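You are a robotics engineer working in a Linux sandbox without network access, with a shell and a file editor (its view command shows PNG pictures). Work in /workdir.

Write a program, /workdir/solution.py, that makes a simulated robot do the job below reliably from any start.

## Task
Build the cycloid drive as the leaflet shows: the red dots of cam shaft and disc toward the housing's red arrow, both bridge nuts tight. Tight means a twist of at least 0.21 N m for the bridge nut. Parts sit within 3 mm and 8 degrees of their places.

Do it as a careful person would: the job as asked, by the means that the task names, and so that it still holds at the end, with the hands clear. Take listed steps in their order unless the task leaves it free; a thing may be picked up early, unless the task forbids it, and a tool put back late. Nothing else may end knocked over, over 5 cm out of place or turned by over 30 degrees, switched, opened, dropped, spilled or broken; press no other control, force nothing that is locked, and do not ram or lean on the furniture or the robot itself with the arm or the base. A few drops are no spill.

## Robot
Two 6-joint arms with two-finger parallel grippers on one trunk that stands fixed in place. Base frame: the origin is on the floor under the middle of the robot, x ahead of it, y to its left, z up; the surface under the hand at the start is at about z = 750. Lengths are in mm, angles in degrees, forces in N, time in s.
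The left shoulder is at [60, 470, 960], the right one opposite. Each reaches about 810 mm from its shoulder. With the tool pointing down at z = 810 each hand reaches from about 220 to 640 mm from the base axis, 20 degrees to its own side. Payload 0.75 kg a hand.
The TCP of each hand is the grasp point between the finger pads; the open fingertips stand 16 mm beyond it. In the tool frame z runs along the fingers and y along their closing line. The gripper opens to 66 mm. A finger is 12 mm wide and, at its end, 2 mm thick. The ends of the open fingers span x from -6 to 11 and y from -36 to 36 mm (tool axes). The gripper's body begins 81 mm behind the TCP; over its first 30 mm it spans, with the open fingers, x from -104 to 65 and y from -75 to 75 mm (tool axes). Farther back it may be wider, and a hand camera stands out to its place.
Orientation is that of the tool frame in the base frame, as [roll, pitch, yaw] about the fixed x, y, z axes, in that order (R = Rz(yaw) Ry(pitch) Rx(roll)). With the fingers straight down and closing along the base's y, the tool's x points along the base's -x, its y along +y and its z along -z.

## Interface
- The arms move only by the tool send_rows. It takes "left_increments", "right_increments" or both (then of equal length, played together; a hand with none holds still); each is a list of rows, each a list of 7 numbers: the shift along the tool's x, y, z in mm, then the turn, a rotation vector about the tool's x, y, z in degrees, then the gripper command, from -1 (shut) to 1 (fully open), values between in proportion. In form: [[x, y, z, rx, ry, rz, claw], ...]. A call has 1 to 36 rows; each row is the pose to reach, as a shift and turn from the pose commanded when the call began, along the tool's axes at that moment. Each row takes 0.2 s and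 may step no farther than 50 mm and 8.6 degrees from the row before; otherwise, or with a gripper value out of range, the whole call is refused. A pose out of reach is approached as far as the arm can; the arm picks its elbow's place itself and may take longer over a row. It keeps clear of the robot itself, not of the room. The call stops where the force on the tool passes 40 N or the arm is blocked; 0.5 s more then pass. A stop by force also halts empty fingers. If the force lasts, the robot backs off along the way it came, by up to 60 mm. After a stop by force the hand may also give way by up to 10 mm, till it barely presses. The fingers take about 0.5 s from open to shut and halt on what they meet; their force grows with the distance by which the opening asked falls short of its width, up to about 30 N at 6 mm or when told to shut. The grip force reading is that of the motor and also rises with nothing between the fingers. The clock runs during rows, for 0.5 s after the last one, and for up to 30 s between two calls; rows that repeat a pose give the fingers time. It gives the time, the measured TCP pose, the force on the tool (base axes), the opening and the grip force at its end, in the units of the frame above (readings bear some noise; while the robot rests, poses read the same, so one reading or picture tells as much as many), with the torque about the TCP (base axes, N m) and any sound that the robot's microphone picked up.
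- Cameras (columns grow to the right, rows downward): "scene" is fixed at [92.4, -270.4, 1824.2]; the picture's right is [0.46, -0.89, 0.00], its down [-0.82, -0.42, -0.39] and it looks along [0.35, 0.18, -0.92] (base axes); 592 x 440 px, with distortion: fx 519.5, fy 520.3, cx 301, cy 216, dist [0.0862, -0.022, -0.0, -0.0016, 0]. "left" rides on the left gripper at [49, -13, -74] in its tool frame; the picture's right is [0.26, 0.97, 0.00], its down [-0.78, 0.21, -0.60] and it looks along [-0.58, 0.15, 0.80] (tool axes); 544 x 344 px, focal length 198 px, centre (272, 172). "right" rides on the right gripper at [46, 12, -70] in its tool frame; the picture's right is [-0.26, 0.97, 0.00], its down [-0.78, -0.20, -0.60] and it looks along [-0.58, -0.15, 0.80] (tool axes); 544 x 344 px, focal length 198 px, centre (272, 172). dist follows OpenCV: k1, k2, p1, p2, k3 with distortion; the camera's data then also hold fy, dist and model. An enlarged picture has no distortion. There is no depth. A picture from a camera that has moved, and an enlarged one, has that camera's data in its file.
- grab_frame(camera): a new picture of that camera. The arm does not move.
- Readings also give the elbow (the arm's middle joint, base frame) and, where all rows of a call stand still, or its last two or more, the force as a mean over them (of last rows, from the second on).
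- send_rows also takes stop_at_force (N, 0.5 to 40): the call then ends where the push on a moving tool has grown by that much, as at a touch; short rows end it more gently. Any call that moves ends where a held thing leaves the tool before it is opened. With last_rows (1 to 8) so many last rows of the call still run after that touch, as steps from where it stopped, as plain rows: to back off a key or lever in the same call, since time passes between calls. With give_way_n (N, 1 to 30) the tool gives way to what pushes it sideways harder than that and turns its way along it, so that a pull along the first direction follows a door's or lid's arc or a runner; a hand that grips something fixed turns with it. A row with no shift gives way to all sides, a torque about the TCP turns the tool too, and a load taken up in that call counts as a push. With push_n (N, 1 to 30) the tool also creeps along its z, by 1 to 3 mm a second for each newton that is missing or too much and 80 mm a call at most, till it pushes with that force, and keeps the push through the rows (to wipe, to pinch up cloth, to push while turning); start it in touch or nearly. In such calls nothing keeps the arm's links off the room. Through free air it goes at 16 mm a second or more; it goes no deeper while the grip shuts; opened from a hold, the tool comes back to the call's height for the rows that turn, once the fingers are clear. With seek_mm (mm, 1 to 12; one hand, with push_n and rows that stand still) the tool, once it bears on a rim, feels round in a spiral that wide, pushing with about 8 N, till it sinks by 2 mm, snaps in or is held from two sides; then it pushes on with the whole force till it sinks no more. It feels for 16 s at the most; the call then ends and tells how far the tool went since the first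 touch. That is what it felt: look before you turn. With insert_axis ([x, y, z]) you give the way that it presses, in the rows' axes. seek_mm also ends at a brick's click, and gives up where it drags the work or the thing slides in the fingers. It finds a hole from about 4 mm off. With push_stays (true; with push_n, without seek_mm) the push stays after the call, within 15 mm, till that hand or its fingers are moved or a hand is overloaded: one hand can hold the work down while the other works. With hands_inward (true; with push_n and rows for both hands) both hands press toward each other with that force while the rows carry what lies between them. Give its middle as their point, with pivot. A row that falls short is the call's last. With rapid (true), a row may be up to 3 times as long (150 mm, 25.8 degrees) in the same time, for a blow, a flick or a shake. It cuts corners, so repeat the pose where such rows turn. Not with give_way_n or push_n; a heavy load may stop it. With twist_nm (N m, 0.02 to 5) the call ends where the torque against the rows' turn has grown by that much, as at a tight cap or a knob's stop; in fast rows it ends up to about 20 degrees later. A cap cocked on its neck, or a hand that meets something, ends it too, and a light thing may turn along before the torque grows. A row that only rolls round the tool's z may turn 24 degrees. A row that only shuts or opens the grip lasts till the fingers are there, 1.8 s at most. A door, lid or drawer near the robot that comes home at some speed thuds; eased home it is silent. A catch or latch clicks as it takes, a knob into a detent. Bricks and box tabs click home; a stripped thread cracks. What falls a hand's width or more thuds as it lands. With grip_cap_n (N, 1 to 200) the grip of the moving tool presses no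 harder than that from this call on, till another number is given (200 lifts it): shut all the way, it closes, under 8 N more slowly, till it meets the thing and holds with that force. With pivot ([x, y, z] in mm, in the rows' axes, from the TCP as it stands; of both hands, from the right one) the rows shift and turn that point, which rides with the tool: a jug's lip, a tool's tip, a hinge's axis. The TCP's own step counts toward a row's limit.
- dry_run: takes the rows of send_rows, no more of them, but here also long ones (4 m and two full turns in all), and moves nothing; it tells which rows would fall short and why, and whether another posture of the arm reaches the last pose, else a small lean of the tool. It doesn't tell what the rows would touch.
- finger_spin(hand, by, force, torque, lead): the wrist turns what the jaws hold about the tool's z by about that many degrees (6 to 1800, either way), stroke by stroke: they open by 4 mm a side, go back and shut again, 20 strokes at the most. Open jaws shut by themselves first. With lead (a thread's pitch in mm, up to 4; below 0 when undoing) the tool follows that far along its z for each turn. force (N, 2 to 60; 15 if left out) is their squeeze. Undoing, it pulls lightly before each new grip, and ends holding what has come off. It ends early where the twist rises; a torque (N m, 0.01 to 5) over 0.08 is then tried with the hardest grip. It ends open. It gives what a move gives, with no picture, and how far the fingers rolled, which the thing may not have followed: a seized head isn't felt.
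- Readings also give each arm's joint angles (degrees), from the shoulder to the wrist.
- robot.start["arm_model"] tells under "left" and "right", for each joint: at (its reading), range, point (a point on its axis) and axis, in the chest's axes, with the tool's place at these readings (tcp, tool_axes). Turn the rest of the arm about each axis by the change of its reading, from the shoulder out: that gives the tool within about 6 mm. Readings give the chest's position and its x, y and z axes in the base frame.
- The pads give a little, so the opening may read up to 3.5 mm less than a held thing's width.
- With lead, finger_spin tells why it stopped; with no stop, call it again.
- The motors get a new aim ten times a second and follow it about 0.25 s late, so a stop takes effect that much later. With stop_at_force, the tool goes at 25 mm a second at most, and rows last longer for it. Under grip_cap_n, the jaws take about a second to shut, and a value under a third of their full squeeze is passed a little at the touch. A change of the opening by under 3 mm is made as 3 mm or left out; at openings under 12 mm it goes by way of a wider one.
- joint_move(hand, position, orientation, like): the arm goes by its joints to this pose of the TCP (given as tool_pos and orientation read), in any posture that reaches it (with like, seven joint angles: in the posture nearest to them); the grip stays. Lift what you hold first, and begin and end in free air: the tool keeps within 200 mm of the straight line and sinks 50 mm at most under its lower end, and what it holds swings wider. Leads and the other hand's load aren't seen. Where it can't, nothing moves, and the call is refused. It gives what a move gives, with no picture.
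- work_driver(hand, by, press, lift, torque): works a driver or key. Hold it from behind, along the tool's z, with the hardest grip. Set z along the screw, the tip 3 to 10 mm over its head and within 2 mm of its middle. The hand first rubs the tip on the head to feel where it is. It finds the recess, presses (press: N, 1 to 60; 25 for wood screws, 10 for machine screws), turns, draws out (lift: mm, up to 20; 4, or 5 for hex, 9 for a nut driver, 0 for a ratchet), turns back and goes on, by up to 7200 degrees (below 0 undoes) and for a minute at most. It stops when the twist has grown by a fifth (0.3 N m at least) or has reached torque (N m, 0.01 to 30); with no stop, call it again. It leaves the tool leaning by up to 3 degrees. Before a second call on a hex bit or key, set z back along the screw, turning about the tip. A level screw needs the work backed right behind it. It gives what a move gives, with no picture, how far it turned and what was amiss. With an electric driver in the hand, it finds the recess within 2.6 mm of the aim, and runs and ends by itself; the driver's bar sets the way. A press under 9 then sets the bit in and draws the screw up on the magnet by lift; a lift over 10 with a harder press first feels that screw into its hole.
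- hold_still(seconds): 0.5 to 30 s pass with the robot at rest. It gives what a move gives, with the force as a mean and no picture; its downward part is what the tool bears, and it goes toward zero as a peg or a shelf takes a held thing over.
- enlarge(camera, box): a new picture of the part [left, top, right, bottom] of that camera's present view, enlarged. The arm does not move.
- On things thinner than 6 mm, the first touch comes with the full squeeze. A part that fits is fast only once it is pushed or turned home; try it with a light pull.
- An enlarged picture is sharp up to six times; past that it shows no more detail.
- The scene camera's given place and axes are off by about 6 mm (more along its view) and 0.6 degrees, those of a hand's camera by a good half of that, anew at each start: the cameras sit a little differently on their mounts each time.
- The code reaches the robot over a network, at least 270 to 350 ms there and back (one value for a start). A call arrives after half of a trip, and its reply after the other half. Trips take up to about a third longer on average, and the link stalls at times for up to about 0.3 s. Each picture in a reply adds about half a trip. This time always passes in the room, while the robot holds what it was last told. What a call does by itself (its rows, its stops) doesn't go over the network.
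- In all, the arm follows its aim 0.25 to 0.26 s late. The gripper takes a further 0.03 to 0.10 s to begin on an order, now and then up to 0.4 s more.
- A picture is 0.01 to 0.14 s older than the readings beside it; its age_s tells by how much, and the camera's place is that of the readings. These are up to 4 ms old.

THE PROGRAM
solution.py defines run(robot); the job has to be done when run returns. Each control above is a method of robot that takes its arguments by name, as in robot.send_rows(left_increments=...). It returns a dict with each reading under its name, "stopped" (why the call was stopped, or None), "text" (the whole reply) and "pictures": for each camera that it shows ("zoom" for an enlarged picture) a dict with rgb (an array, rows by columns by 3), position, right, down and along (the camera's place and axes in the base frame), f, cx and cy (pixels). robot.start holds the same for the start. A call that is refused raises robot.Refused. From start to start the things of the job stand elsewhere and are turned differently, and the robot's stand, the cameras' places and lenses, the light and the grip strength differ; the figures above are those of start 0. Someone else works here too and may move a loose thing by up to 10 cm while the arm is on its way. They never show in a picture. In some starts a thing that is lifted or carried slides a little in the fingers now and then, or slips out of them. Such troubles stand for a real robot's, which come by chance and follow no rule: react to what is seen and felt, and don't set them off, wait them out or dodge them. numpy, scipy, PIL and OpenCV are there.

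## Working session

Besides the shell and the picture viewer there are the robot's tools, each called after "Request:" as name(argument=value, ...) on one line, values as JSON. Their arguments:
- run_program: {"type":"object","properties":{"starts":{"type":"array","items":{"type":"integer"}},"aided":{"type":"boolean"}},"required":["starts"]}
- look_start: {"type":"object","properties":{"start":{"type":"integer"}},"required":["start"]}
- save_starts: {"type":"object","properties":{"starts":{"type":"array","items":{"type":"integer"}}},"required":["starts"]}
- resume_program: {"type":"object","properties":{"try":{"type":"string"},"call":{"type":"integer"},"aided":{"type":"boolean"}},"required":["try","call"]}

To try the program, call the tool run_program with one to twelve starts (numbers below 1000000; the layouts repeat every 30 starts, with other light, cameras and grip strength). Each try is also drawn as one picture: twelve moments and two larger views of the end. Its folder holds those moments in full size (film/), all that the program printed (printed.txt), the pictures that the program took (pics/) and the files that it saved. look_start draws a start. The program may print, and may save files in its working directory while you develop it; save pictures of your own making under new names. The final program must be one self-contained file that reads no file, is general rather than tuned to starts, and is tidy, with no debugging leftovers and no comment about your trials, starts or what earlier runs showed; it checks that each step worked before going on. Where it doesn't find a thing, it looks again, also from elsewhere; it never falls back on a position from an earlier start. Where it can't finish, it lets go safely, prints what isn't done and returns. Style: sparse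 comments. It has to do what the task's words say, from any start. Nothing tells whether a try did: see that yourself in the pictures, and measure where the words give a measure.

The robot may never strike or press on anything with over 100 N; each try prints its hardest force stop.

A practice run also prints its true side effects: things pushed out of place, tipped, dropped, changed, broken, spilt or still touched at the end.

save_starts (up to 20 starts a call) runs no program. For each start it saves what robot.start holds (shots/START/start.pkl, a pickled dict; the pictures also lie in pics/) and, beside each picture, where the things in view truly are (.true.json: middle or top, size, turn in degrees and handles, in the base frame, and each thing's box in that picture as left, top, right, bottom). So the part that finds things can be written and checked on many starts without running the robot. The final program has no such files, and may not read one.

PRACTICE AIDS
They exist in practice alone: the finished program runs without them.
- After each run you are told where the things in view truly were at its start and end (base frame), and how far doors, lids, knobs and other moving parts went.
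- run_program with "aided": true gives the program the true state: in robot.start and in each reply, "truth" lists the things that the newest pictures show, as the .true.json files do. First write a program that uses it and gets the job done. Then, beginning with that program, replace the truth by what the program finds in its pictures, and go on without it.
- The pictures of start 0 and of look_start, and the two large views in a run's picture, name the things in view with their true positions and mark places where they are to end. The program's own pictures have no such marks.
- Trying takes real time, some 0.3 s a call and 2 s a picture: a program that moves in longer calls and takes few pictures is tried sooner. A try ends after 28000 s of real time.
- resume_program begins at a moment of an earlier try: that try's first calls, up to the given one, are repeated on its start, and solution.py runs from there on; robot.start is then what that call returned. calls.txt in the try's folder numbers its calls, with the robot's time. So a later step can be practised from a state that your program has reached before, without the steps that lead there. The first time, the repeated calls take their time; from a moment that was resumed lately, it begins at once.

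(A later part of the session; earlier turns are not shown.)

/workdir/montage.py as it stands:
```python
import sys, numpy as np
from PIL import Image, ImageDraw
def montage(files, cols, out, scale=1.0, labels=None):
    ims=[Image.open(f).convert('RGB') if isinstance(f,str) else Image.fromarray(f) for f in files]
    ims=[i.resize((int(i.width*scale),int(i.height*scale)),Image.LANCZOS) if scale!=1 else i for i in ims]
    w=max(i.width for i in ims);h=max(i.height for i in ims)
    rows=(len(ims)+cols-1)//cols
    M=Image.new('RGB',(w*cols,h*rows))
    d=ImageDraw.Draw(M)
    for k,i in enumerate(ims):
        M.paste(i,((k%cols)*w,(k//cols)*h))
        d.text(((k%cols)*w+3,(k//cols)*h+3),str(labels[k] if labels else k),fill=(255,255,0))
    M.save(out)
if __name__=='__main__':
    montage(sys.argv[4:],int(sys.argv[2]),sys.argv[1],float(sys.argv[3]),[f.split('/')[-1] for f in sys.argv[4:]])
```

View /workdir/runs/047_start96/film.png

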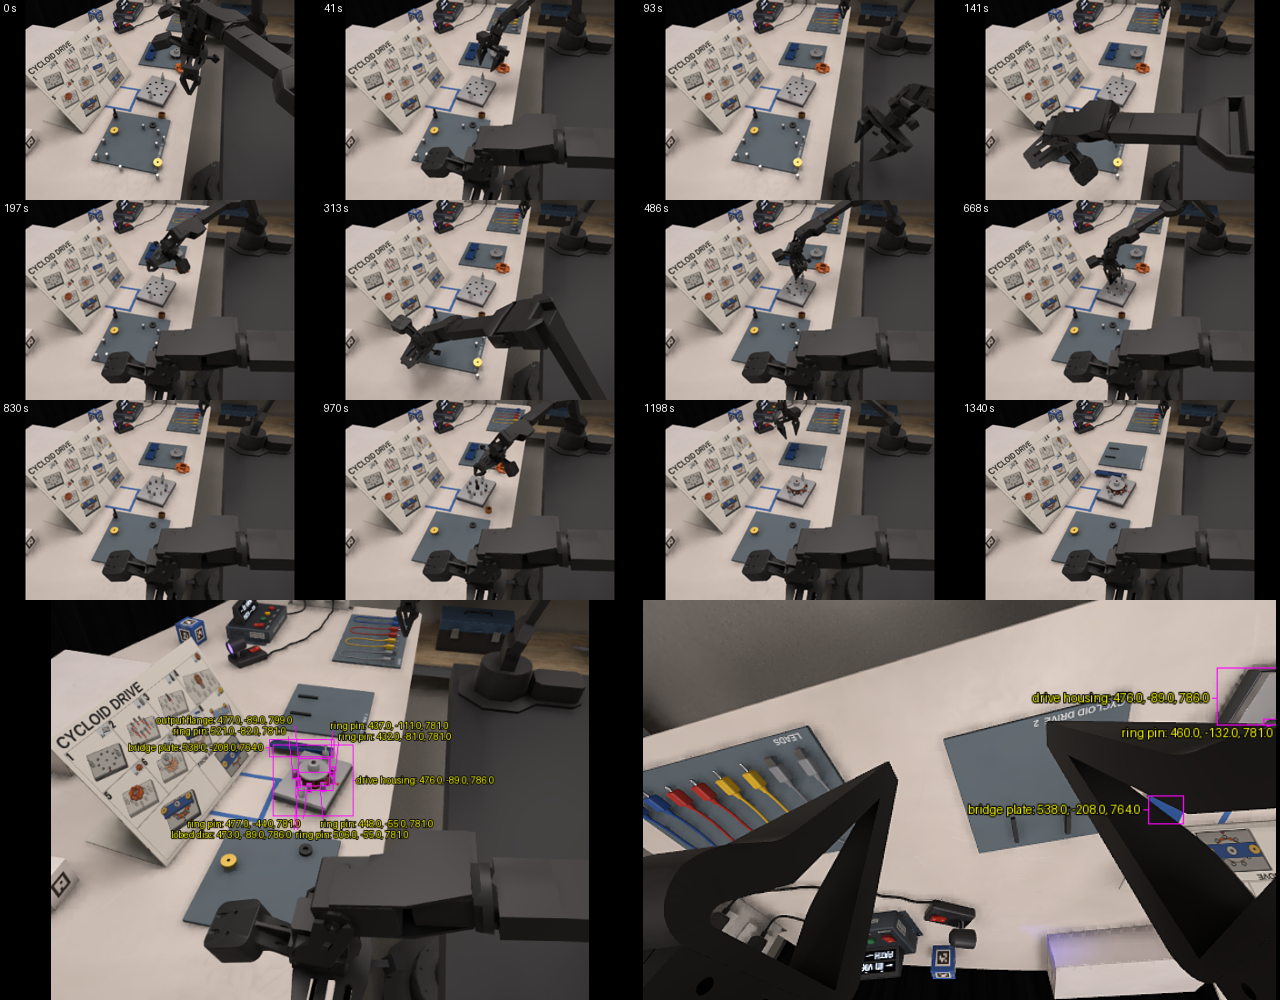

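```bash
cd /workdir && grep -h "left the tool" runs/04[27]*/trace.txt | grep STOPPED | wc -l; for r in runs/04[27]*; do grep -B12 "STOPPED" $r/trace.txt | grep " grip \(left\|right\)\|STOPPED" | cut -c1-130 | sed "s#^#${r#runs/} #"; grep "search_near" $r/trace.txt | sed "s#^#${r#runs/} #"; done; R=runs/047_start104; python3 montage.py v/m.png 3 0.8 $R/k123* $R/k124* $R/k126* $R/k129* $R/k132* $R/k133* $R/k135* $R/k136* $R/k155*
```

```text
8
042_start61   1169 #600   grip right output flange [ 357. -433.  779.] lean 0 tilt 0 [-0.26 -0.22 -1.35  0.23 -0.69 -0.36] F[-3. -0.  6.] op27
042_start61   1172 #601 STOPPED send_rows stopped in row 7 (right hand): the held thing left the tool; the commanded pose is now the measured 
042_start61    514 #265   search_near ring pin [288.5   -1.76 782.12]
042_start61   1210 #625   search_near output flange [ 354.11 -433.49  891.46]
042_start68   1045 #556   search_near ring pin [490.9  -82.32 782.73]
042_start69   1401 #688   search_near bush [609.87  58.44 764.24]
042_start85    985 #489   grip right lobed disc [ 298. -186.  768.] lean 11 tilt 0 [-0.86 -0.04 -0.48  0.28 -0.07 -0.11] F[-2. -4.  4.] op36.9
042_start85    991 #490 STOPPED send_rows stopped in row 23 (right hand): the held thing left the tool; the commanded pose is now the measured
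042_start85   1036 #515   search_near lobed disc [367.77 -45.4  886.58]
042_start85   1101 #551   search_near lobed disc [ 412.74 -162.36  768.  ]
042_start85   1164 #588   search_near lobed disc [ 412.72 -162.47  768.  ]
042_start85   1232 #624   search_near lobed disc [ 412.79 -162.43  768.  ]
042_start85   1297 #663   search_near lobed disc [ 412.73 -162.52  768.  ]
042_start85   1372 #704   search_near lobed disc [ 412.83 -162.34  768.  ]
042_start85   1431 #739   search_near lobed disc [ 412.9  -162.44  768.  ]
042_start85   1492 #770   search_near lobed disc [ 412.79 -162.38  768.  ]
042_start85   1551 #805   search_near lobed disc [ 412.69 -162.57  768.  ]
042_start85   1616 #839   search_near lobed disc [ 412.72 -162.37  768.  ]
042_start85   1674 #874   search_near lobed disc [ 412.75 -162.41  768.  ]
042_start85   1734 #909   search_near lobed disc [ 412.72 -162.29  768.  ]
042_start85   1815 #952   search_near lobed disc [ 412.67 -162.44  768.  ]
042_start85   1888 #994   search_near lobed disc [ 412.78 -162.27  768.  ]
042_start85   1956 #1030   search_near lobed disc [ 412.74 -162.29  768.  ]
042_start85   2019 #1067   search_near lobed disc [ 412.67 -162.34  768.  ]
042_start85   2080 #1099   search_near lobed disc [ 412.69 -162.39  768.  ]
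042_start85   2147 #1139   search_near lobed disc [ 412.79 -162.48  768.  ]
042_start85   2219 #1175   search_near lobed disc [ 412.78 -162.41  768.  ]
042_start86   1435 #706   grip right bridge nut [272.  48. 758.] lean 0 tilt 7 [ 0.28 -0.26 -0.76 -0.08  0.11  0.  ] F[-3. -7.  5.] op29.2
042_start86   1440 #707 STOPPED send_rows stopped in row 15 (right hand): the held thing left the tool; the commanded pose is now the measured
042_start86   1521 #749   search_near bridge nut [424.98 -58.4  812.27]
042_start89   1197 #620   grip left bridge nut [485. 297. 766.] lean 0 tilt 7 [-0.66  0.26 -0.5   0.11  0.13 -0.06] F[-2.  1.  4.] op29.8
042_start89   1219 #630 STOPPED send_rows stopped in row 5 (left hand): the held thing left the tool; the commanded pose is now the measured o
047_start105   1281 #698   search_near bridge nut [468.26 231.51 765.5 ]
047_start90   1220 #599   grip right lobed disc [ 443. -310.  768.] lean 11 tilt 0 [-0.52 -0.4  -1.18 -0.08  0.15  0.23] F[-2. -0.  5.] op36.9
047_start90   1223 #600 STOPPED send_rows stopped in row 6 (right hand): the held thing left the tool; the commanded pose is now the measured 
047_start90    890 #439   search_near ring pin [318.94  98.43 757.25]
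047_start90   1132 #553   search_near bush [323.35  20.81 764.37]
047_start90   1250 #618   search_near lobed disc [ 439.74 -311.86  849.71]
047_start93   1116 #564   search_near lobed disc [ 406.86 -200.28  766.07]
047_start96    948 #483   grip right bush [419.  56. 764.] lean 20 tilt 7 [-0.04  0.09  0.6   0.15 -0.1   0.06] F[6. 8. 1.] op28.6
047_start96    951 #484 STOPPED send_rows stopped in row 9 (right hand): the held thing left the tool; the commanded pose is now the measured 
047_start96   1211 #624   grip right bridge plate [ 575. -404.  770.] lean 0 tilt 0 [-0.73 -0.1  -0.97  0.44  0.11 -0.03] F[-7. -1.  3.] op45.
047_start96   1215 #625 STOPPED send_rows stopped in row 13 (right hand): the held thing left the tool; the commanded pose is now the measured
047_start96   1274 #660   grip right bridge plate [ 568. -264.  762.] lean 5 tilt 0 [-0.47  0.32  0.1   0.29  0.06 -0.12] F[-9. -5.  3.] op45.
047_start96   1279 #661 STOPPED send_rows stopped in row 20 (right hand): the held thing left the tool; the commanded pose is now the measured
047_start96    995 #509   search_near bush [415.93  52.47 879.49]
047_start96   1246 #647   search_near bridge plate [ 527.57 -187.87  877.08]
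047_start96   1311 #681   search_near bridge plate [ 522.41 -176.16  875.74]
047_start97    978 #501   search_near bush [459.05  13.9  767.6 ]
```

View /workdir/v/m.png

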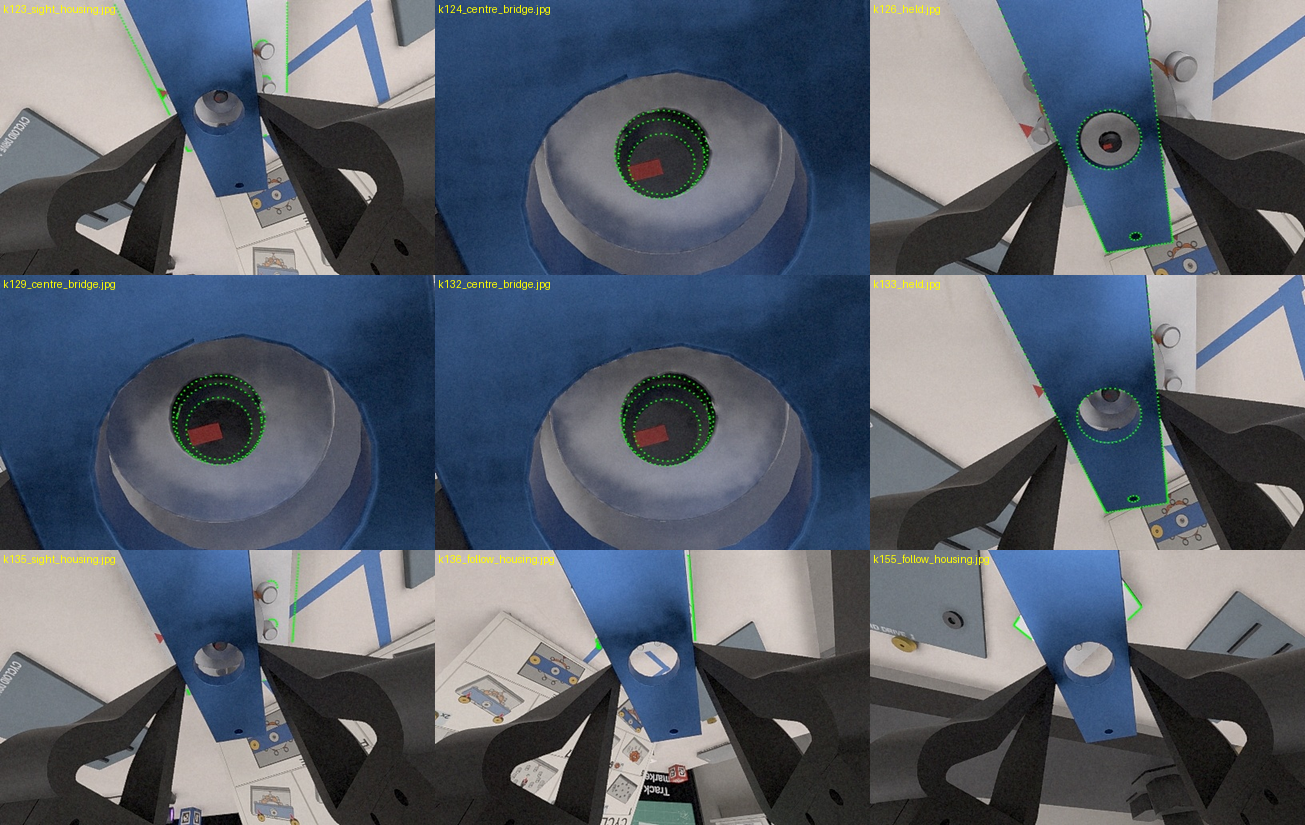

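```bash
cd /workdir && for r in runs/047*; do echo == $r; awk '/STATE flange/{f=1} /STATE bridge/{f=0} f' $r/trace.txt | grep "centre_bridge\|enter\|level\|press\|wiggle\|sight_housing\|locate (\|  held" | awk '{$1="";$2="";print}' | sed 's/see centre_bridge shaft end/CB/; s/see sight_housing housing/H/; s/held bridge plate/held/' | cut -c1-90 | grep -v "^ *held.*" | head -48; done | head -190
```

```text
== runs/047_start100
  H k125 sc 0.77 sh 0.17 d [-0.1 -0.03 0.28 -0.03 0.03 -0.05]
  CB k126 sc 0.54 sh 1.00 d [-0.44 0.12 0.04 0.01 -0.03 0. ]
  CB k127 sc 0.57 sh 1.00 d [-0.13 0.03 0.02 0.01 -0.04 -0. ]
  CB k128 sc 0.54 sh 1.00 d [-0.29 0.15 0.04 0. -0.04 -0. ]
  enter True 19.05 [-0.53 -1.48 14.84 1.16 0.03]
  level True 1.3
  press True [-0.39 -1.33 1.04 0.35 -0.02] F[-1. 0. 14.] op45.4
  level True 0.4
  H k131 sc 0.73 sh 0.25 d [ 0.39 0.19 0.27 -0.05 -0.12 0.08]
  locate (array([-0.49, 1.44, 1.65]), 0.9) bridge plate yaw 179.9 None
== runs/047_start102
  H k124 sc 0.87 sh 0.18 d [-0.4 -0.11 0.02 -0.01 -0.02 0.04]
  CB k125 sc 0.60 sh 1.00 d [ 0.12 0.26 0. -0.01 -0.02 -0. ]
  CB k126 sc 0.61 sh 1.00 d [ 0.31 0.03 0. 0. -0.02 -0. ]
  wiggle F[-6. -5. 17.] op45.4
  enter False 19.05 [ 0.67 1.59 19.04 0.71 0.12]
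  H k128 sc 0.85 sh 0.17 d [ 0.51 0.17 -0.22 -0.01 -0. -0.06]
  CB k129 sc 0.64 sh 1.00 d [-0.21 -0.1 0. -0. -0.01 -0. ]
  CB k130 sc 0.67 sh 1.00 d [-0.24 -0.02 0.01 -0. -0.02 -0. ]
  CB k131 sc 0.65 sh 1.00 d [-0.34 -0.06 0.01 -0.01 -0.03 -0. ]
  enter True 19.05 [-1.23 -0.89 13.27 1.5 0.02]
  level True 1.4
  press True [-0.91 -1.16 0.91 0.11 0.02] F[-5. -7. 14.] op45.4
  level True 0.3
  H k134 sc 0.80 sh 0.27 d [-0.32 0.11 0.15 0.06 -0.21 0.04]
  locate (array([ 0.67, -1.14, 0.92]), 0.8) bridge plate yaw -0.0 None
== runs/047_start103
  H k126 sc 0.83 sh 0.18 d [-0.21 -0.11 -0.2 0.13 0.06 0.07]
  CB k127 sc 0.55 sh 1.00 d [ 0.1 -0.23 0.02 0.01 0.02 0. ]
  wiggle F[-3. -5. 13.] op45.5
  enter False 19.05 [ 2.19 2.2 18.35 0.09 1.03]
  H k129 sc 0.82 sh 0.17 d [ 0.21 0.39 -0.05 0.15 0.05 0.03]
  CB k130 sc 0.59 sh 1.00 d [-0.12 -0.46 0.02 0.01 0.01 0. ]
  CB k131 sc 0.60 sh 1.00 d [-0.06 -0.47 0.02 0. 0.01 0. ]
  CB k132 sc 0.62 sh 1.00 d [-0.05 -0.39 0.02 0.01 0.01 0. ]
  wiggle F[-4. -4. 9.] op45.5
  enter False 19.05 [ 0.09 -0.35 16.65 1.17 0.14]
  H k135 sc 0.87 sh 0.18 d [ 0.16 -0.05 -0.16 0.15 0.03 -0.1 ]
  CB k136 sc 0.58 sh 1.00 d [-0.45 0.25 0.04 0.04 -0. -0. ]
  CB k137 sc 0.58 sh 1.00 d [-0.57 -0.03 0.04 0.04 -0. -0. ]
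  CB k138 sc 0.58 sh 1.00 d [-0.63 0.17 0.04 0.04 -0.01 -0. ]
  enter True 19.05 [-1.23 -0.36 15.72 1.04 0.02]
  level True 1.1
  press True [-0.68 0.31 0.9 0.14 -0.18] F[-1. -1. 12.] op45.5
  level True 0.3
  H k141 sc 0.84 sh 0.28 d [ 0.07 -0.17 -0.05 0.26 0.1 0.06]
  locate (array([0.34, 0.65, 1.57]), 1.2) bridge plate yaw 179.6 None
== runs/047_start104
  H k123 sc 0.65 sh 0.19 d [-0.55 0.27 -0.09 -0.08 -0.09 0.07]
  CB k124 sc 0.51 sh 1.00 d [ 0.34 -0.19 0.01 0.01 -0.01 0. ]
  CB k125 sc 0.49 sh 1.00 d [ 0.38 -0.02 0.02 -0.01 -0.02 0. ]
  wiggle F[-4. -4. 0.] op45.4
  enter True 19.05 [-0.52 -0.6 11.08 1.14 -0.24]
  level False 4.4
  H k128 sc 0.63 sh 0.18 d [ 0.81 -0.44 -0.08 -0.02 -0.09 -0.2 ]
  CB k129 sc 0.49 sh 1.00 d [-0.38 0.06 0.02 -0.02 -0.01 -0. ]
  wiggle F[3. 3. 9.] op45.4
  enter False 19.05 [ 1.28 1.17 18.5 0.28 -0.51]
  H k131 sc 0.65 sh 0.19 d [-0.43 0.24 -0.02 -0.09 -0.15 0.22]
  CB k132 sc 0.48 sh 1.00 d [ 0.4 1.23 0.02 -0. -0.03 0. ]
  wiggle F[ 4. 5. 12.] op45.4
  enter False 19.05 [ 1.69 0.85 17.43 0.38 -0.6 ]
  H k135 sc 0.11 sh 0.08 d [0. 0. 0. 0. 0. 0.]
== runs/047_start105
  H k120 sc 0.77 sh 0.17 d [ 0.11 -0.03 -0.01 0.01 -0.07 -0.06]
  CB k121 sc 0.60 sh 1.00 d [-1.04 -0.73 0.02 0.01 -0.04 0. ]
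  CB k122 sc 0.61 sh 1.00 d [-1.19 -0.57 0.03 0.02 -0.04 0. ]
  CB k123 sc 0.60 sh 1.00 d [-1.21 -0.62 0.03 0.02 -0.03 0. ]
  wiggle F[-3. -3. 9.] op45.5
  enter False 19.05 [ 0.7 0.47 17.25 1.08 -0.03]
  H k126 sc 0.78 sh 0.16 d [ 0.02 0.16 -0.26 0.02 -0.05 0.06]
  CB k127 sc 0.63 sh 1.00 d [-0.35 -0.63 0.01 -0. 0. -0. ]
  CB k128 sc 0.67 sh 1.00 d [-0.43 -0.67 0.02 0.01 -0.01 -0. ]
  CB k129 sc 0.65 sh 1.00 d [-0.43 -0.77 0.02 0.01 -0.01 0. ]
  wiggle F[-1. -2. 12.] op45.5
  enter False 19.05 [ 0.32 0.39 18.56 1.15 -0.34]
  H k131 sc 0.75 sh 0.16 d [ 0.03 -0.04 -0.17 0. -0.04 -0.04]
  CB k132 sc 0.62 sh 1.00 d [-0.79 -0.89 0.01 -0. 0.02 -0. ]
  enter True 19.05 [-0.68 -0.68 14.6 1.19 0.07]
  level True 1.3
  press True [-0.6 -0.12 0.51 0.22 0.22] F[-1. -2. 10.] op45.5
  level True 0.3
  H k135 sc 0.69 sh 0.25 d [-0.16 0.26 -0.05 0.02 -0.19 -0.01]
  locate (array([-0.21, 0.83, 1.05]), 1.0) bridge plate yaw 0.2 None
== runs/047_start90
  H k135 sc 0.85 sh 0.18 d [-0.49 -0.65 0.17 -0.16 0.04 -0.02]
  CB k136 sc 0.52 sh 1.00 d [ 0.55 1.1 0.03 -0.02 -0. 0. ]
  CB k137 sc 0.53 sh 1.00 d [ 0.37 1.45 0.02 -0.01 -0.01 0. ]
  CB k138 sc 0.55 sh 1.00 d [ 0.26 1.35 0.03 -0.02 -0.01 0. ]
  enter True 19.05 [ 0.06 0.47 14.38 0.62 0.03]
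  level True 0.5
  press True [ 0.56 -0.25 0.34 0.15 -0.08] F[-0. -0. 10.] op45.6
  level True 0.3
  H k141 sc 0.84 sh 0.28 d [ 0.4 0.25 0.28 -0.31 -0.01 -0.01]
  locate (array([-0.58, 0.2 , 1.29]), 0.6) bridge plate yaw -0.0 None
== runs/047_start92
  H k139 sc 0.81 sh 0.17 d [ 0.28 0.3 0.01 -0.04 0.02 0. ]
  CB k140 sc 0.59 sh 1.00 d [-0.04 -0.06 0.02 0.01 -0.02 0. ]
  enter True 19.05 [ 0.09 -0.59 14.51 0.67 0.05]
  level True 0.9
  press True [ 0.13 -0.49 0.39 0.23 0.06] F[-1. -3. 11.] op45.3
  level True 0.5
  H k143 sc 0.75 sh 0.25 d [-0.17 0.21 -0.08 -0.01 -0. -0.06]
  locate (array([ 0.26, -0.75, -0.02]), 0.8) bridge plate yaw 0.0 None
== runs/047_start93
  H k170 sc 0.91 sh 0.20 d [-0.34 -0.87 -0.27 -0.12 0.01 0.01]
  CB k171 sc 0.61 sh 1.00 d [ 0.14 -0.07 -0.01 0.03 -0.03 0. ]
  CB k172 sc 0.59 sh 1.00 d [ 0.12 0.08 -0. 0.02 -0.03 0. ]
  CB k173 sc 0.59 sh 1.00 d [ 0.12 0.15 -0. 0.02 -0.03 0. ]
  enter True 19.05 [-0.13 -0.64 12.65 0.64 0.05]
  level True 0.9
  press True [ 0.76 -0.08 0.81 0.3 -0.07] F[-5. -6. 6.] op45.6
  level True 0.3
  H k176 sc 0.93 sh 0.20 d [-0.06 0.13 -0.16 -0.14 -0.02 0. ]
  locate (array([-0.82, 0.76, -0.3 ]), 1.1) bridge plate yaw 179.9 None
== runs/047_start94
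  H k108 sc 0.97 sh 0.07 d [-0. -0.03 -0. -0. -0. 0.04]
  CB k109 sc 0.58 sh 1.00 d [-0.46 0.73 0.02 -0.02 -0.03 0. ]
  CB k110 sc 0.60 sh 1.00 d [-0.55 0.76 0.02 -0.02 -0.02 0. ]
  enter True 19.05 [-0.54 -0.77 14.4 0.79 -0.12]
  level True 0.7
  press True [-0.36 -0.44 0.24 0.42 0.02] F[-4. -7. 8.] op45.4
  level True 0.4
  H k113 sc 0.74 sh 0.26 d [ 0.61 -0.26 -0.21 -0.1 -0.12 -0.12]
  locate (array([-0.37, -1.63, 1.13]), 0.9) bridge plate yaw -179.7 None
== runs/047_start95
  H k122 sc 0.64 sh 0.16 d [-0.18 0.05 -0.32 -0.01 0. -0.09]
  CB k123 sc 0.55 sh 1.00 d [-0.24 -0.07 0. -0. 0.04 -0. ]
  enter True 19.05 [-1.17 -0.59 16.29 0.84 0.02]
  level True 1.2
  press True [-1.02 -0.11 0.44 0.09 -0.11] F[-3. -6. 4.] op45.6
  level True 0.4
  H k126 sc 0.66 sh 0.24 d [ 0.13 0.1 -0.33 -0. -0.11 0.03]
  locate (array([-0.31, 0.96, 0.48]), 0.8) bridge plate yaw 179.7 None
== runs/047_start96
== runs/047_start97
  H k129 sc 0.65 sh 0.21 d [-2.58 -0.49 -0.49 0.03 0.05 0.12]
  CB k130 sc 0.59 sh 1.00 d [ 2.89 -0.75 0.01 -0.01 -0.01 -0. ]
  CB k131 sc 0.57 sh 1.00 d [ 2.83 -0.83 0.01 -0. -0.01 -0. ]
  wiggle F[2. 2. 1.] op45.4
  enter True 19.05 [ 3.3 -0.92 10.64 1.13 0.6 ]
  level False 7.1
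  H k134 sc 0.63 sh 0.16 d [ 2.83 -0.78 0.04 0.01 0.01 -0.16]
  CB k135 sc 0.50 sh 1.00 d [ 0.3 -0.34 -0.01 -0.02 0.05 0. ]
  wiggle F[ 0. 0. 12.] op45.4
  enter False 19.05 [ 1.27 0.88 17.11 0.79 -0.61]
  H k138 sc 0.75 sh 0.11 d [ 0.11 0.31 -0.09 -0.02 0. 0.08]
  CB k139 sc 0.46 sh 1.00 d [-0.1 -0.29 -0.01 0.02 0.04 -0. ]
  wiggle F[-1. -1. 13.] op45.4
  enter False 19.05 [ 0.86 0.69 17.98 0.79 -0.69]
  H k141 sc 0.77 sh 0.10 d [ 0.12 0.12 -0.02 -0.01 0. 0.03]
  CB k142 sc 0.46 sh 1.00 d [-0.06 -0.56 -0.01 0.02 0.05 -0. ]
  wiggle F[-2. -1. 14.] op45.4
  enter False 19.05 [ 1.01 -0.05 16.88 1.03 -0.11]
  H k145 sc 0.69 sh 0.11 d [ 0.18 0.13 -0.06 -0.01 0.01 0.14]
  CB k146 sc 0.25 sh 1.00 d [0. 0. 0. 0. 0. 0.]
  wiggle F[-1. 0. 16.] op45.4
  enter False 19.05 [ 4.98 2.76 18.88 1.11 0.24]
  H k148 sc 0.71 sh 0.11 d [ 0.07 -0.05 -0.03 -0.01 0. 0.02]
  CB k149 sc 0.29 sh 1.00 d [0. 0. 0. 0. 0. 0.]
  wiggle F[-4. -4. 10.] op45.4
  enter False 19.05 [ 3.28 1.7 19.05 0.47 0.33]
  H k151 sc 0.69 sh 0.11 d [-0.17 0.12 -0.05 -0.01 0. -0.02]
  CB k152 sc 0.31 sh 1.00 d [0. 0. 0. 0. 0. 0.]
  wiggle F[-3. -3. 16.] op45.4
  enter False 19.05 [ 1.17 -0. 18.65 1.13 0.07]
  H k154 sc 0.65 sh 0.11 d [ 0.15 -0.14 -0.02 -0. 0. 0.09]
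  CB k155 sc 0.31 sh 1.00 d [0. 0. 0. 0. 0. 0.]
  wiggle F[-4. -4. 10.] op45.4
  enter False 19.05 [ 2.49 0.76 18.66 1.03 1.06]
  H k157 sc 0.67 sh 0.11 d [-0.15 0.25 -0.08 -0.01 -0. -0.01]
  CB k158 sc 0.24 sh 1.00 d [0. 0. 0. 0. 0. 0.]
  wiggle F[-1. -2. 10.] op45.4
  enter False 19.05 [ 3.35 3.55 18.76 0.38 0.93]
  H k160 sc 0.73 sh 0.08 d [-0.04 -0.32 0.01 -0. -0.01 -0.61]
  CB k161 sc 0.31 sh 1.00 d [0. 0. 0. 0. 0. 0.]
  enter True 19.05 [ 0.04 -0.78 15.13 0.87 -0.13]
  level True 0.8
  press True [ 0.11 -0.73 -0.01 0.36 -0.22] F[ 1. -1. 10.] op45.4
  level True 0.3
  H k164 sc 0.69 sh 0.30 d [ 0.39 -0.09 0.4 0.06 0.03 0.41]
  locate (array([0.73, 0.04, 0.64]), 1.0) bridge plate yaw 179.9 None
```

```bash
cd /workdir && R=runs/047_start97; python3 montage.py v/m.png 3 0.8 $R/k129* $R/k130* $R/k134* $R/k139* $R/k145* $R/k146* $R/k149* $R/k158* $R/k161*; awk '/STATE flange/{f=1} /STATE bridge/{f=0} f' $R/trace.txt | grep "inspect\|line_up\|grip " | cut -c1-120
```

```text
  1211 #632   any_grip 0.8 right width 45.2 at [0. 0. 4.] hand tilt 0
  1217 #635   see grip bridge plate k127 sc 0.90 sh 0.81 d [-0.36  0.19 -0.74  0.12  0.46  0.01]
  1224 #639   grip right bridge plate [ 463. -447.  770.] lean 0 tilt 0 [-0.63  0.11 -0.95 -0.06 -0.32  0.07] F[-6. -1. 
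  1229 #641   inspect True [ 3.39  0.54 15.95] [-0. -0. -1.]
  1233 #644       jog line_up [ 0.    0.7   0.    0.22 -1.17 -0.11] got [-0.    0.59  0.13  0.27 -1.82 -0.29] [ 352.63 -
  1235 #645       jog line_up [ 0.    0.    0.   -0.04  0.46  0.17] got [ 0.03  0.1  -0.07  0.01  0.59  0.44] [ 351.06 -
  1235 #645   line_up [0.84 1.51 5.76] bend 86
  1236 #647       jog line_up [ 0.    0.    0.   -0.93 -0.49  0.22] got [ 0.04  0.04 -0.05 -0.8  -0.64  0.43] [ 354.36 -
  1238 #648       jog line_up [ 0.    0.    0.   -0.21  0.21 -0.12] got [ 0.02 -0.01  0.01 -0.26 -0.04 -0.05] [ 354.94 -
  1239 #649       jog line_up [ 0.    0.    0.    0.01  0.23 -0.04] got [-0.03 -0.08  0.11 -0.02  0.33 -0.11] [ 353.91 -
  1241 #650       jog line_up [ 0.    0.    0.    0.09 -0.25  0.01] got [-0.    0.01 -0.04 -0.    0.03  0.  ] [ 354.01 -
  1242 #651       jog line_up [ 0.    0.    0.    0.09 -0.23  0.01] got [ 0.02  0.02 -0.07 -0.   -0.45  0.11] [ 355.37 -
  1244 #652       jog line_up [ 0.    0.    0.    0.06  0.32 -0.06] got [-0.04 -0.01  0.03  0.05  0.25  0.03] [ 354.72 -
  1244 #652   line_up [1.61 1.22 6.09] bend 86
  1244 #653   line_up [1.31 1.06 6.35] bend 86
  1255 #658   inspect False [ 3.73  0.5  15.48] [-0.12 -0.   -0.99]
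  1260 #661   inspect True [ 3.87  0.53 15.38] [-0.12 -0.   -0.99]
  1264 #664       jog line_up [ 0.    0.64  0.    0.14 -0.97  0.14] got [ 0.01  0.57 -0.04  0.17 -0.99  0.13] [ 354.45 -
  1264 #664   line_up [1.44 1.95 6.85] bend 90
  1277 #670   inspect False [ 4.13  0.47 14.8 ] [-0.2  -0.   -0.98]
  1280 #672   inspect True [ 4.15  0.48 14.72] [-0.2  -0.   -0.98]
  1284 #675       jog line_up [ 0.    0.66  0.    0.19 -1.17 -0.23] got [ 0.01  0.65  0.13  0.15 -1.19 -0.37] [ 353.85 -
  1286 #676       jog line_up [ 0.    0.    0.   -0.02 -0.16  0.22] got [-0.04  0.03 -0.02 -0.16 -0.48  0.25] [ 355.4  -
  1287 #677       jog line_up [ 0.    0.    0.    0.25  0.32 -0.15] got [ 0.02 -0.02 -0.02  0.29  0.08 -0.46] [ 354.52 -
  1289 #678       jog line_up [ 0.    0.    0.   -0.09  0.28  0.37] got [ 0.03 -0.05  0.05  0.    0.43  0.52] [ 353.42 -
  1290 #679       jog line_up [ 0.    0.    0.   -0.18 -0.22 -0.07] got [ 0.01  0.01 -0.02 -0.27 -0.47 -0.12] [ 355.   -
  1291 #680       jog line_up [0.   0.   0.   0.09 0.28 0.06] got [ 0.   -0.03 -0.01 -0.04  0.36  0.03] [ 354.51 -149.04
  1291 #680   line_up [1.39 1.12 6.36] bend 92
  1304 #686   inspect True [ 4.11  0.45 14.52] [-0.24  0.   -0.97]
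  1308 #689       jog line_up [ 0.    0.85  0.   -0.34 -1.31  0.36] got [ 0.    0.99 -0.03 -0.69 -1.37  0.33] [ 355.24 -
  1310 #690       jog line_up [0.   0.   0.   0.35 0.1  0.03] got [-0.01  0.03 -0.06  0.34 -0.04 -0.04] [ 354.75 -148.04
  1311 #691       jog line_up [0.   0.   0.   0.05 0.23 0.02] got [0. 0. 0. 0. 0. 0.] [ 354.75 -148.04  826.57]
  1313 #692       jog line_up [0.   0.   0.   0.05 0.23 0.02] got [-0.   -0.08  0.06  0.03  0.24 -0.02] [ 354.15 -149.02
  1313 #692   line_up [0.92 1.04 5.65] bend 94
  1325 #698   inspect False [ 4.48  0.48 13.83] [-0.32  0.   -0.95]
  1328 #700   inspect True [ 4.46  0.49 13.8 ] [-0.32 -0.   -0.95]
  1332 #703       jog line_up [ 0.    0.71  0.   -0.75 -1.33  1.17] got [ 0.01  0.59  0.05 -0.5  -1.43  0.99] [ 354.02 -
  1334 #704       jog line_up [ 0.    0.    0.   -0.31  0.03  0.25] got [-0.01 -0.03  0.   -0.42 -0.02  0.38] [ 355.12 -
  1334 #704   line_up [1.7  1.97 7.61] bend 96
  1346 #710   inspect True [ 4.52  0.49 13.7 ] [-0.34  0.   -0.94]
  1351 #713       jog line_up [ 0.    0.65  0.   -0.38 -1.1   0.61] got [-0.01  0.69  0.05 -0.42 -1.2   0.86] [ 354.62 -
  1351 #713   line_up [1.13 1.55 5.84] bend 97
  1363 #719   inspect True [ 4.51  0.5  13.58] [-0.34  0.   -0.94]
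  1368 #722       jog line_up [ 0.    0.63  0.   -0.22 -1.19  0.3 ] got [ 0.    0.39  0.04 -0.62 -1.7   0.55] [ 356.17 -
  1369 #723       jog line_up [ 0.    0.3   0.    0.36  0.46 -0.19] got [ 0.01  0.27  0.15  0.07  0.23 -0.01] [ 354.73 -
  1369 #723   line_up [1.31 1.29 5.51] bend 97
  1381 #729   inspect True [ 4.33  0.46 13.68] [-0.34  0.01 -0.94]
  1386 #732       jog line_up [ 0.    0.67  0.   -0.56 -1.11  0.79] got [ 0.02  0.71 -0.05 -0.51 -0.85  0.84] [ 353.31 -
  1387 #733       jog line_up [ 0.    0.    0.   -0.08 -0.17 -0.04] got [-0.02  0.03 -0.08  0.07 -0.05 -0.36] [ 353.59 -
  1387 #733   line_up [1.04 1.58 6.34] bend 97
  1400 #739   inspect True [ 4.35  0.48 13.43] [-0.35  0.   -0.94]
  1404 #742       jog line_up [ 0.    0.68  0.   -0.32 -1.33  0.49] got [ 0.03  0.67 -0.05 -0.48 -1.24  0.44] [ 355.58 -
  1404 #742   line_up [1.46 1.6  6.78] bend 97
  1423 #749   inspect True [ 4.45  0.48 13.03] [-0.35  0.   -0.94]
  1428 #752       jog line_up [ 0.    0.68  0.    0.48 -0.91 -0.25] got [ 0.02  0.75 -0.08  0.39 -0.81  0.1 ] [ 354.63 -
  1428 #752   line_up [1.37 0.94 5.51] bend 74
  1432 #756   inspect True [ 4.41  0.45 13.12] [-0.35  0.01 -0.94]
  1436 #758   inspect True [ 4.42  0.48 12.99] [-0.36 -0.   -0.93]
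```

View /workdir/v/m.png

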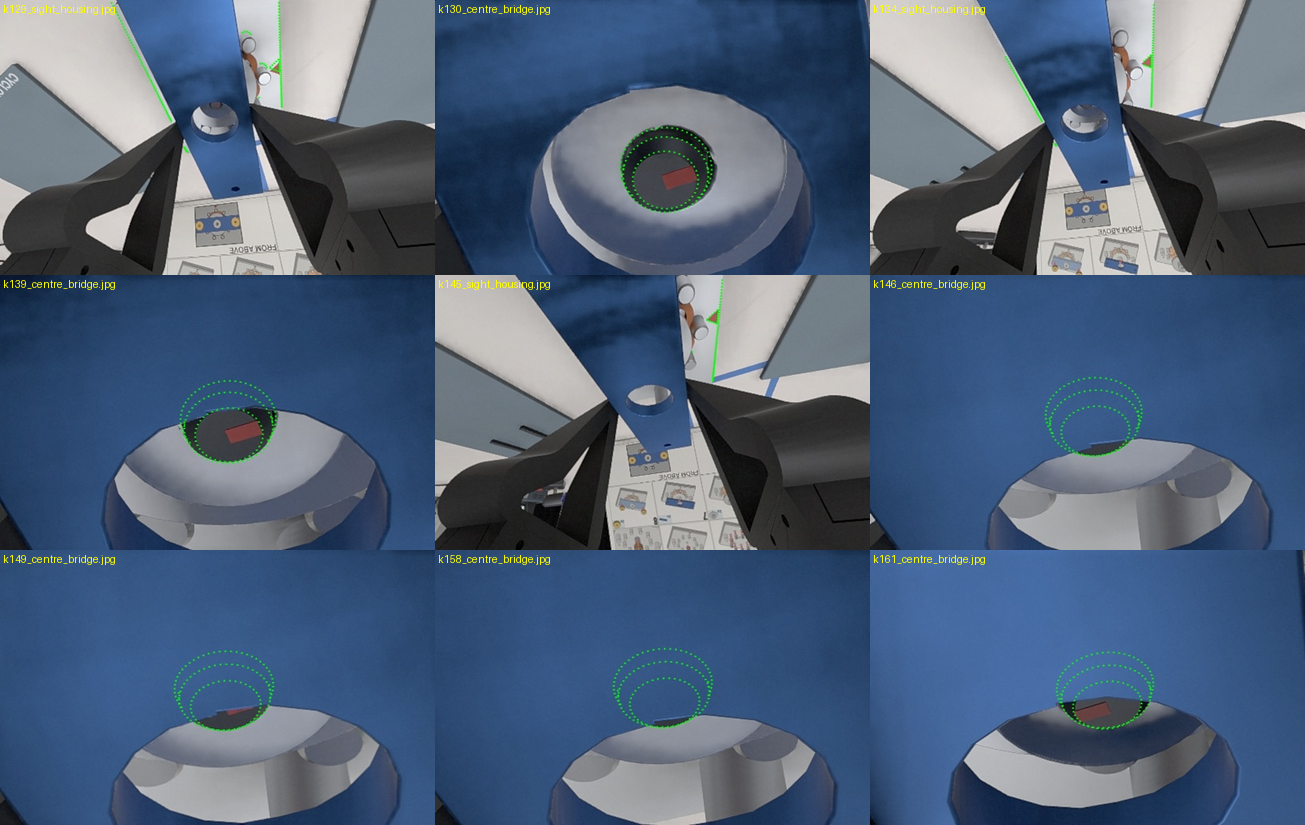

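```bash
cd /workdir && cat t11.py t12.py ed.py; sed -n 1,200p src/10_geometry.py | grep -n "^def \|^class \|^import\|^from"; cat src/30_view.py | sed -n 1,207p
```

```text
# practice only: let go of parts in mid-air
import random,re
random.seed(os.getcwd())
DROPS={PIN:2,SHAFT:1,BUSH:1,DISC:1,FLANGE:1,BRIDGE:1,NUT:2}
_send=Arm.send
def send(a,path):
    k=a.load and a.load.kind
    if k and DROPS.get(k) and len(path)>12 and sys._getframe(2).f_code.co_name=='travel' and sys._getframe(3).f_code.co_name=='insert' and random.random()<(0.3 if k is PIN else 1):
        DROPS[k]-=1; n=random.randint(6,min(30,len(path)-3)); _send(a,path[:n-3])
        rows=a.rows_for(path[n-3:n+2]); a.aim=path[n+1]; c=2*min(66,a.load.width+16)/66-1
        a.read(a.robot.send_rows(**{a.side+'_increments':np.c_[rows,[-1,-1,c,c,c]].tolist()})); at=a.tool[:3,3]
        a.send([a.aim]*3); a.back_off()
        r=a.robot.grab_frame(camera='scene')
        say('FORCED DROP',k.name,n,len(path),at.round(),[(t['centre'],t['tilt']) for t in r.get('truth',[]) if t['name'].endswith(k.name) and (k is not PIN or t['centre'][2] not in (771,781))])
        raise Stopped('dropped')
    _send(a,path)
Arm.send=send
_col=Bench.collect
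def collect(b,kinds,views,area,ceiling,askew=False):
    if not askew and len(views)<20:
        pickle.dump(dict(kind=kinds[0].name,area=area,ceiling=ceiling,views=[(v.rgb,v.focal,v.centre,v.pose) for v in views]),open(f'views_{NOW[1]}.pkl','wb')); dump(type('F',(),dict(bench=b)),f'v{NOW[1]}')
    return _col(b,kinds,views,area,ceiling,askew)
Bench.collect=collect
_scr2=scrutinise
def scrutinise(thing,views,others):
    if thing.kind in (SHAFT,NUT) and thing.pose[2,2]<0.9 or thing.kind is NUT:
        pickle.dump(dict(kind=thing.kind.name,pose=thing.pose,k=NK[0],views=[(v.rgb,v.focal,v.centre,v.pose,v.screens) and (v.rgb,v.focal,v.centre,v.pose,v.arm.mount) for v in views]),open(f'study_{NOW[1]}.pkl','wb'))
    return _scr2(thing,views,others)
DROPS.clear(); DROPS[SHAFT]=3; DROPS[NUT]=3
def search(b,kind): raise Unfinished('FULL SEARCH needed')
Bench.search=search
_st=Hands.start_thread
def start_thread(*a): raise Unfinished('nut upright at the seat')
Hands.start_thread=start_thread
def run(robot):
    f=Fitter(Rec2(robot))
    try:
        f.bench.survey()
        for step in (f.fit_shaft,f.fit_nuts):
            try: step(); print(step.__name__,'ok')
            except Unfinished as e: print(e); f.withdraw(); f.lost.clear()
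            if step==f.fit_shaft: f.bench.loose.remove(max([t for t in f.bench.loose if t.kind is NUT],key=lambda t:t.middle[1])) if 0 else None
    except Exception: say(traceback.format_exc()); print('CRASH',traceback.format_exc()[-300:])
def sub(path,old,new,count=1):
    s=open(path).read(); assert s.count(old)>=1,(path,old); assert count==0 or s.count(old)==count,(path,old,s.count(old)); open(path,'w').write(s.replace(old,new))
def between(path,start,end,new):
    s=open(path).read(); i=s.index(start); j=s.index(end,i+1) if end else len(s); open(path,'w').write(s[:i]+new+s[j:])
G,K,V,A,S,F,R,B,P,J,N=('/workdir/src/'+n+'.py' for n in '10_geometry 20_parts 30_view 40_arm 45_survey 48_find 50_room 60_bench 70_plan 80_job 90_run'.split())
6:import collections
7:import contextlib
8:import copy
9:import functools
10:import itertools
12:import cv2
13:import numpy as np
14:from scipy.optimize import least_squares
15:from scipy.spatial import ConvexHull
16:from scipy.spatial.transform import Rotation
24:def unit(v):
28:def norm(v):
32:def wrap(angle, period=2 * np.pi):
36:def heading(v):
40:def polar(radius, angle, z=0.0):
44:def shift(v):
50:def turn(vector):
56:def turn_of(pose):
60:def inverse(pose):
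67:def carry(pose, points):
71:def nudge(pose, step):
78:def gap(pose, other):
83:def lean(pose):
87:def lies(pose):
91:def yaw_of(pose):
95:def standing(position, yaw=0.0):
99:def upright(pose, z):
103:class Solid:
131:def block(low, high):
135:class Shape:


# ---------------------------------------------------------------- pictures

def sample(image, uv):
    uv = np.ascontiguousarray(uv, np.float32)
    flat = uv.reshape(-1, 2)
    padded = np.zeros(((len(flat) // 256 + 1) * 256, 2), np.float32)
    padded[:len(flat)] = flat
    out = cv2.remap(image, padded.reshape(-1, 256, 2), None, cv2.INTER_LINEAR)
    return out.reshape((len(padded),) + image.shape[2:])[:len(flat)].reshape(uv.shape[:-1] + image.shape[2:])


class Image:
    def __init__(self, rgb):
        self.rgb = rgb


@functools.lru_cache(maxsize=8)
def reduced(image, factor):
    return Image(cv2.resize(image.rgb.astype(np.float32), None, fx=factor, fy=factor, interpolation=cv2.INTER_AREA))


@functools.lru_cache(maxsize=10)
def edge_maps(image):
    """The squared gradient as size and doubled direction, its noise level, and the clear directions."""
    smooth = cv2.GaussianBlur(np.sqrt(image.rgb.astype(np.float32) + 4), (0, 0), 1.0)
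    gx = cv2.Scharr(smooth, cv2.CV_32F, 1, 0, scale=1 / 32)
    gy = cv2.Scharr(smooth, cv2.CV_32F, 0, 1, scale=1 / 32)
    ones = np.ones((1, 3), np.float32)
    xx, yy, xy = (cv2.transform(a * b, ones) for a, b in ((gx, gx), (gy, gy), (gx, gy)))
    field = cv2.merge([xx + yy, xx - yy, 2 * xy])
    grain = float(np.median(field[::3, ::3, 0])) + 2e-4
    return field, grain, field[..., 1:] / (field[..., :1] + 6 * grain)


def doubled(normals):
    return np.stack([normals[..., 0] ** 2 - normals[..., 1] ** 2, 2 * normals[..., 0] * normals[..., 1]], -1)


class View:
    """A picture, the camera's pose, and the bodies before the lens in the camera's frame."""

    def __init__(self, image, focal, centre, pose, screens=(), arm=None):
        self.image, self.rgb, self.size = image, image.rgb, np.array(image.rgb.shape[1::-1])
        self.focal, self.centre, self.pose, self.screens = focal, np.asarray(centre, float), pose, list(screens)
        self.arm, self.joints = arm, arm and arm.joints

    @property
    def eye(self):
        return self.pose[:3, 3]

    def seen_from(self, pose):
        other = copy.copy(self)
        other.pose = pose
        return other

    def coarse(self, point, scale):
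        """The same view with about so many pixels to a mm at that point."""
        k = 2 ** (-max(0, round(2 * np.log2(self.scale(point) / scale))) / 2)
        if k == 1:
            return self
        return View(reduced(self.image, k), self.focal * k, (self.centre + 0.5) * k - 0.5, self.pose, self.screens)

    def local(self, points):
        return (points - self.eye) @ self.pose[:3, :3]

    def project(self, points):
        local = self.local(points)
        return self.focal * local[..., :2] / np.maximum(local[..., 2:], 1) + self.centre

    def rays(self, uv):
        flat = (np.asarray(uv, float) - self.centre) / self.focal
        return np.concatenate([flat, np.ones(flat.shape[:-1] + (1,))], -1) @ self.pose[:3, :3].T

    def on_level(self, uv, z):
        rays = self.rays(uv)
        return self.eye + rays * ((z - self.eye[2]) / np.minimum(rays[..., 2:], -1e-3))

    def scale(self, point):
        return self.focal / max(self.local(point)[2], 1)

    def shows(self, points, others=(), border=3):
        uv = self.project(points)
        seen = ((uv > border) & (uv < self.size - 1 - border)).all(1) & (self.local(points)[:, 2] > 20)
        bodies = [(shape, self.pose @ pose, 0.8) for shape, pose in self.screens]
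        for shape, pose, margin in bodies + [(shape, pose, 0.3) for shape, pose in others]:
            if seen.any():
                back = inverse(pose)
                seen[seen] = ~shape.hides(carry(back, points[seen]), carry(back, self.eye), margin)
        return seen

    def place(self, outline, pose):
        """An outline's points in the room, and their normals in the picture."""
        points, tangents = carry(pose, outline[0]), outline[1] @ pose[:3, :3].T
        along = self.project(points + 0.1 * tangents) - self.project(points)
        return points, unit(along[:, ::-1] * [1, -1])

    def contour(self, shape, pose, others=()):
        """The part of the outline that is in sight, and its share of the whole."""
        points, normals = self.place(shape.outline(carry(inverse(pose), self.eye)), pose)
        seen = self.shows(points, others)
        return points[seen], normals[seen], float(seen.mean())

    def scan(self, points, normals, offsets):
        """How well the picture's edges agree with a contour, for each of these shifts of it."""
        local = self.local(points).astype(np.float32)
        moves = (offsets @ self.pose[:3, :3]).astype(np.float32)
        x, y, z = (moves[:, k, None] + local[:, k] for k in range(3))
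        zoom = np.float32(self.focal) / np.maximum(z, 1)
        u, v = x * zoom + np.float32(self.centre[0]), y * zoom + np.float32(self.centre[1])
        flow = cv2.remap(edge_maps(self.image)[2], u, v, cv2.INTER_LINEAR)
        return flow.reshape(len(moves), -1) @ doubled(normals).astype(np.float32).ravel() / len(points)

    def edges(self, uv, normals, span):
        """How far along each normal the picture has an edge, and how clear that edge is."""
        steps = np.arange(-np.ceil(span) - 1, np.ceil(span) + 1.1, 0.5)
        field, grain, _ = edge_maps(self.image)
        field = sample(field, uv[:, None] + steps[:, None] * normals[:, None])
        across = (field[..., 1:] * doubled(normals)[:, None]).sum(-1)
        size = np.sqrt(np.maximum(field[..., 0] + across, 0) / 2)
        clear = np.maximum(across, 0) / (field[..., 0] + 12 * grain)
        peak = (size[:, 2:-2] >= size[:, 1:-3]) & (size[:, 2:-2] >= size[:, 3:-1])
        merit = peak * clear[:, 2:-2] * size[:, 2:-2] ** 0.4 * np.exp(-0.7 * (steps[2:-2] / span) ** 2)
        row, best = np.arange(len(uv)), merit.argmax(1) + 2
        before, at, after = size[row, best - 2], size[row, best], size[row, best + 2]
        fine = np.clip(0.5 * (before - after) / np.minimum(before - 2 * at + after, -1e-9), -0.7, 0.7)
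        return steps[best] + fine, clear[row, best] * (merit.max(1) > 0)

    def slopes(self, points, normals, origin):
        """How each edge point moves along its normal with a nudge about origin."""
        local = self.local(points)
        inner = np.c_[normals, -(normals * local[:, :2]).sum(1) / local[:, 2]] * self.focal / local[:, 2:]
        outer = inner @ self.pose[:3, :3].T
        return np.c_[outer, np.cross(points - origin, outer)]

    def likely(self, kind, points):
        """Whether the picture around each point has the edges and the colour for such a part."""
        def share(sign, window):
            size = max(3, int(window * self.scale(points.mean(0))))
            return sample(cv2.blur(sign.astype(np.float32), (size, size)), self.project(points))

        r, g, b = cv2.split(self.rgb.astype(np.float32))
        good = share(np.linalg.norm(edge_maps(self.image)[2], axis=2) > 0.6, min(kind.span, 60)) > 0.12
        if kind.stain == "dark":
            around = cv2.medianBlur(g.astype(np.uint8), int(35 * self.scale(points.mean(0))) * 2 + 1)
            good &= share(g < 0.7 * around, 18) > 0.35
        elif kind.stain:
            good &= share(r > 1.5 * b + 4 if kind.stain == "warm" else b > 1.45 * r + 4, kind.radius * 1.5) > 0.25
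        return good

    def redness(self, points, others=()):
        """For the points in sight, whether each is red."""
        r, g, b = sample(self.rgb.astype(np.float32), self.project(points[self.shows(points, others)])).T
        return (r > 1.6 * g + 5) & (g < 1.35 * b + 10)


# ---------------------------------------------------------------- fitting shapes to pictures

class Fit:
    """A shape's pose in one view, how firmly the view fixes it, and how well the edges agree."""

    def __init__(self, view, shape, pose, prior, firmness, others=(), spans=(1.6, 0.9, 0.5, 0.3)):
        self.view, self.pose, self.score, self.share = view, pose, 0.0, 0.0
        self.firmness, self.pull = np.zeros((6, 6)), np.zeros(6)
        for span in spans:
            points, normals, self.share = view.contour(shape, self.pose, others)
            if len(points) < 12:
                self.score = 0.0
                return
            span = max(2.0, span * view.scale(points.mean(0)))
            offsets, clear = view.edges(view.project(points), normals, span)
            slopes = view.slopes(points, normals, self.pose[:3, 3])
            back, step = firmness @ gap(self.pose, prior), np.zeros(6)
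            for soft in (1.0, 0.6, 0.4, 0.3):
                weight = clear / (1 + ((offsets - slopes @ step) / (soft * span)) ** 2)
                self.firmness = slopes.T @ (slopes * weight[:, None])
                step = np.linalg.solve(self.firmness + firmness, slopes.T @ (weight * offsets) + back)
            misses = offsets - slopes @ step
            self.pull = slopes.T @ (weight * misses)
            self.pose = nudge(self.pose, step)
            self.score = float((np.sqrt(clear) * np.exp(-0.5 * (misses / (0.5 * span)) ** 2)).mean())

    def softened(self, slack):
        """Firmness and pull, given that the camera's own pose is known only so well."""
        ease = np.linalg.inv(np.eye(6) + self.firmness * slack ** 2)
        firmness = ease @ self.firmness
        return (firmness + firmness.T) / 2, ease @ self.pull


def grid(reach, step, axes=(X, Y)):
    line = np.arange(-round(reach / step), round(reach / step) + 1) * step
    a, b = (v.ravel() for v in np.meshgrid(line, line))
    return a[:, None] * axes[0] + b[:, None] * axes[1]


def match(view, shape, poses, offsets, step, others=(), keep=3):
    """The best of these poses, each moved by its best offset."""
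    found = []
    for pose in poses:
        small = view.coarse(pose[:3, 3], 1.8 / step)
        points, normals, share = small.contour(shape, pose, others)
        if len(points) >= 12:
            thin = slice(None, None, len(points) // 120 + 1)
            scores = small.scan(points[thin], normals[thin], offsets)
            found.append((float(scores.max()) * min(1.0, 2 * share), shift(offsets[scores.argmax()]) @ pose))
    return sorted(found, key=lambda item: -item[0])[:keep]
```

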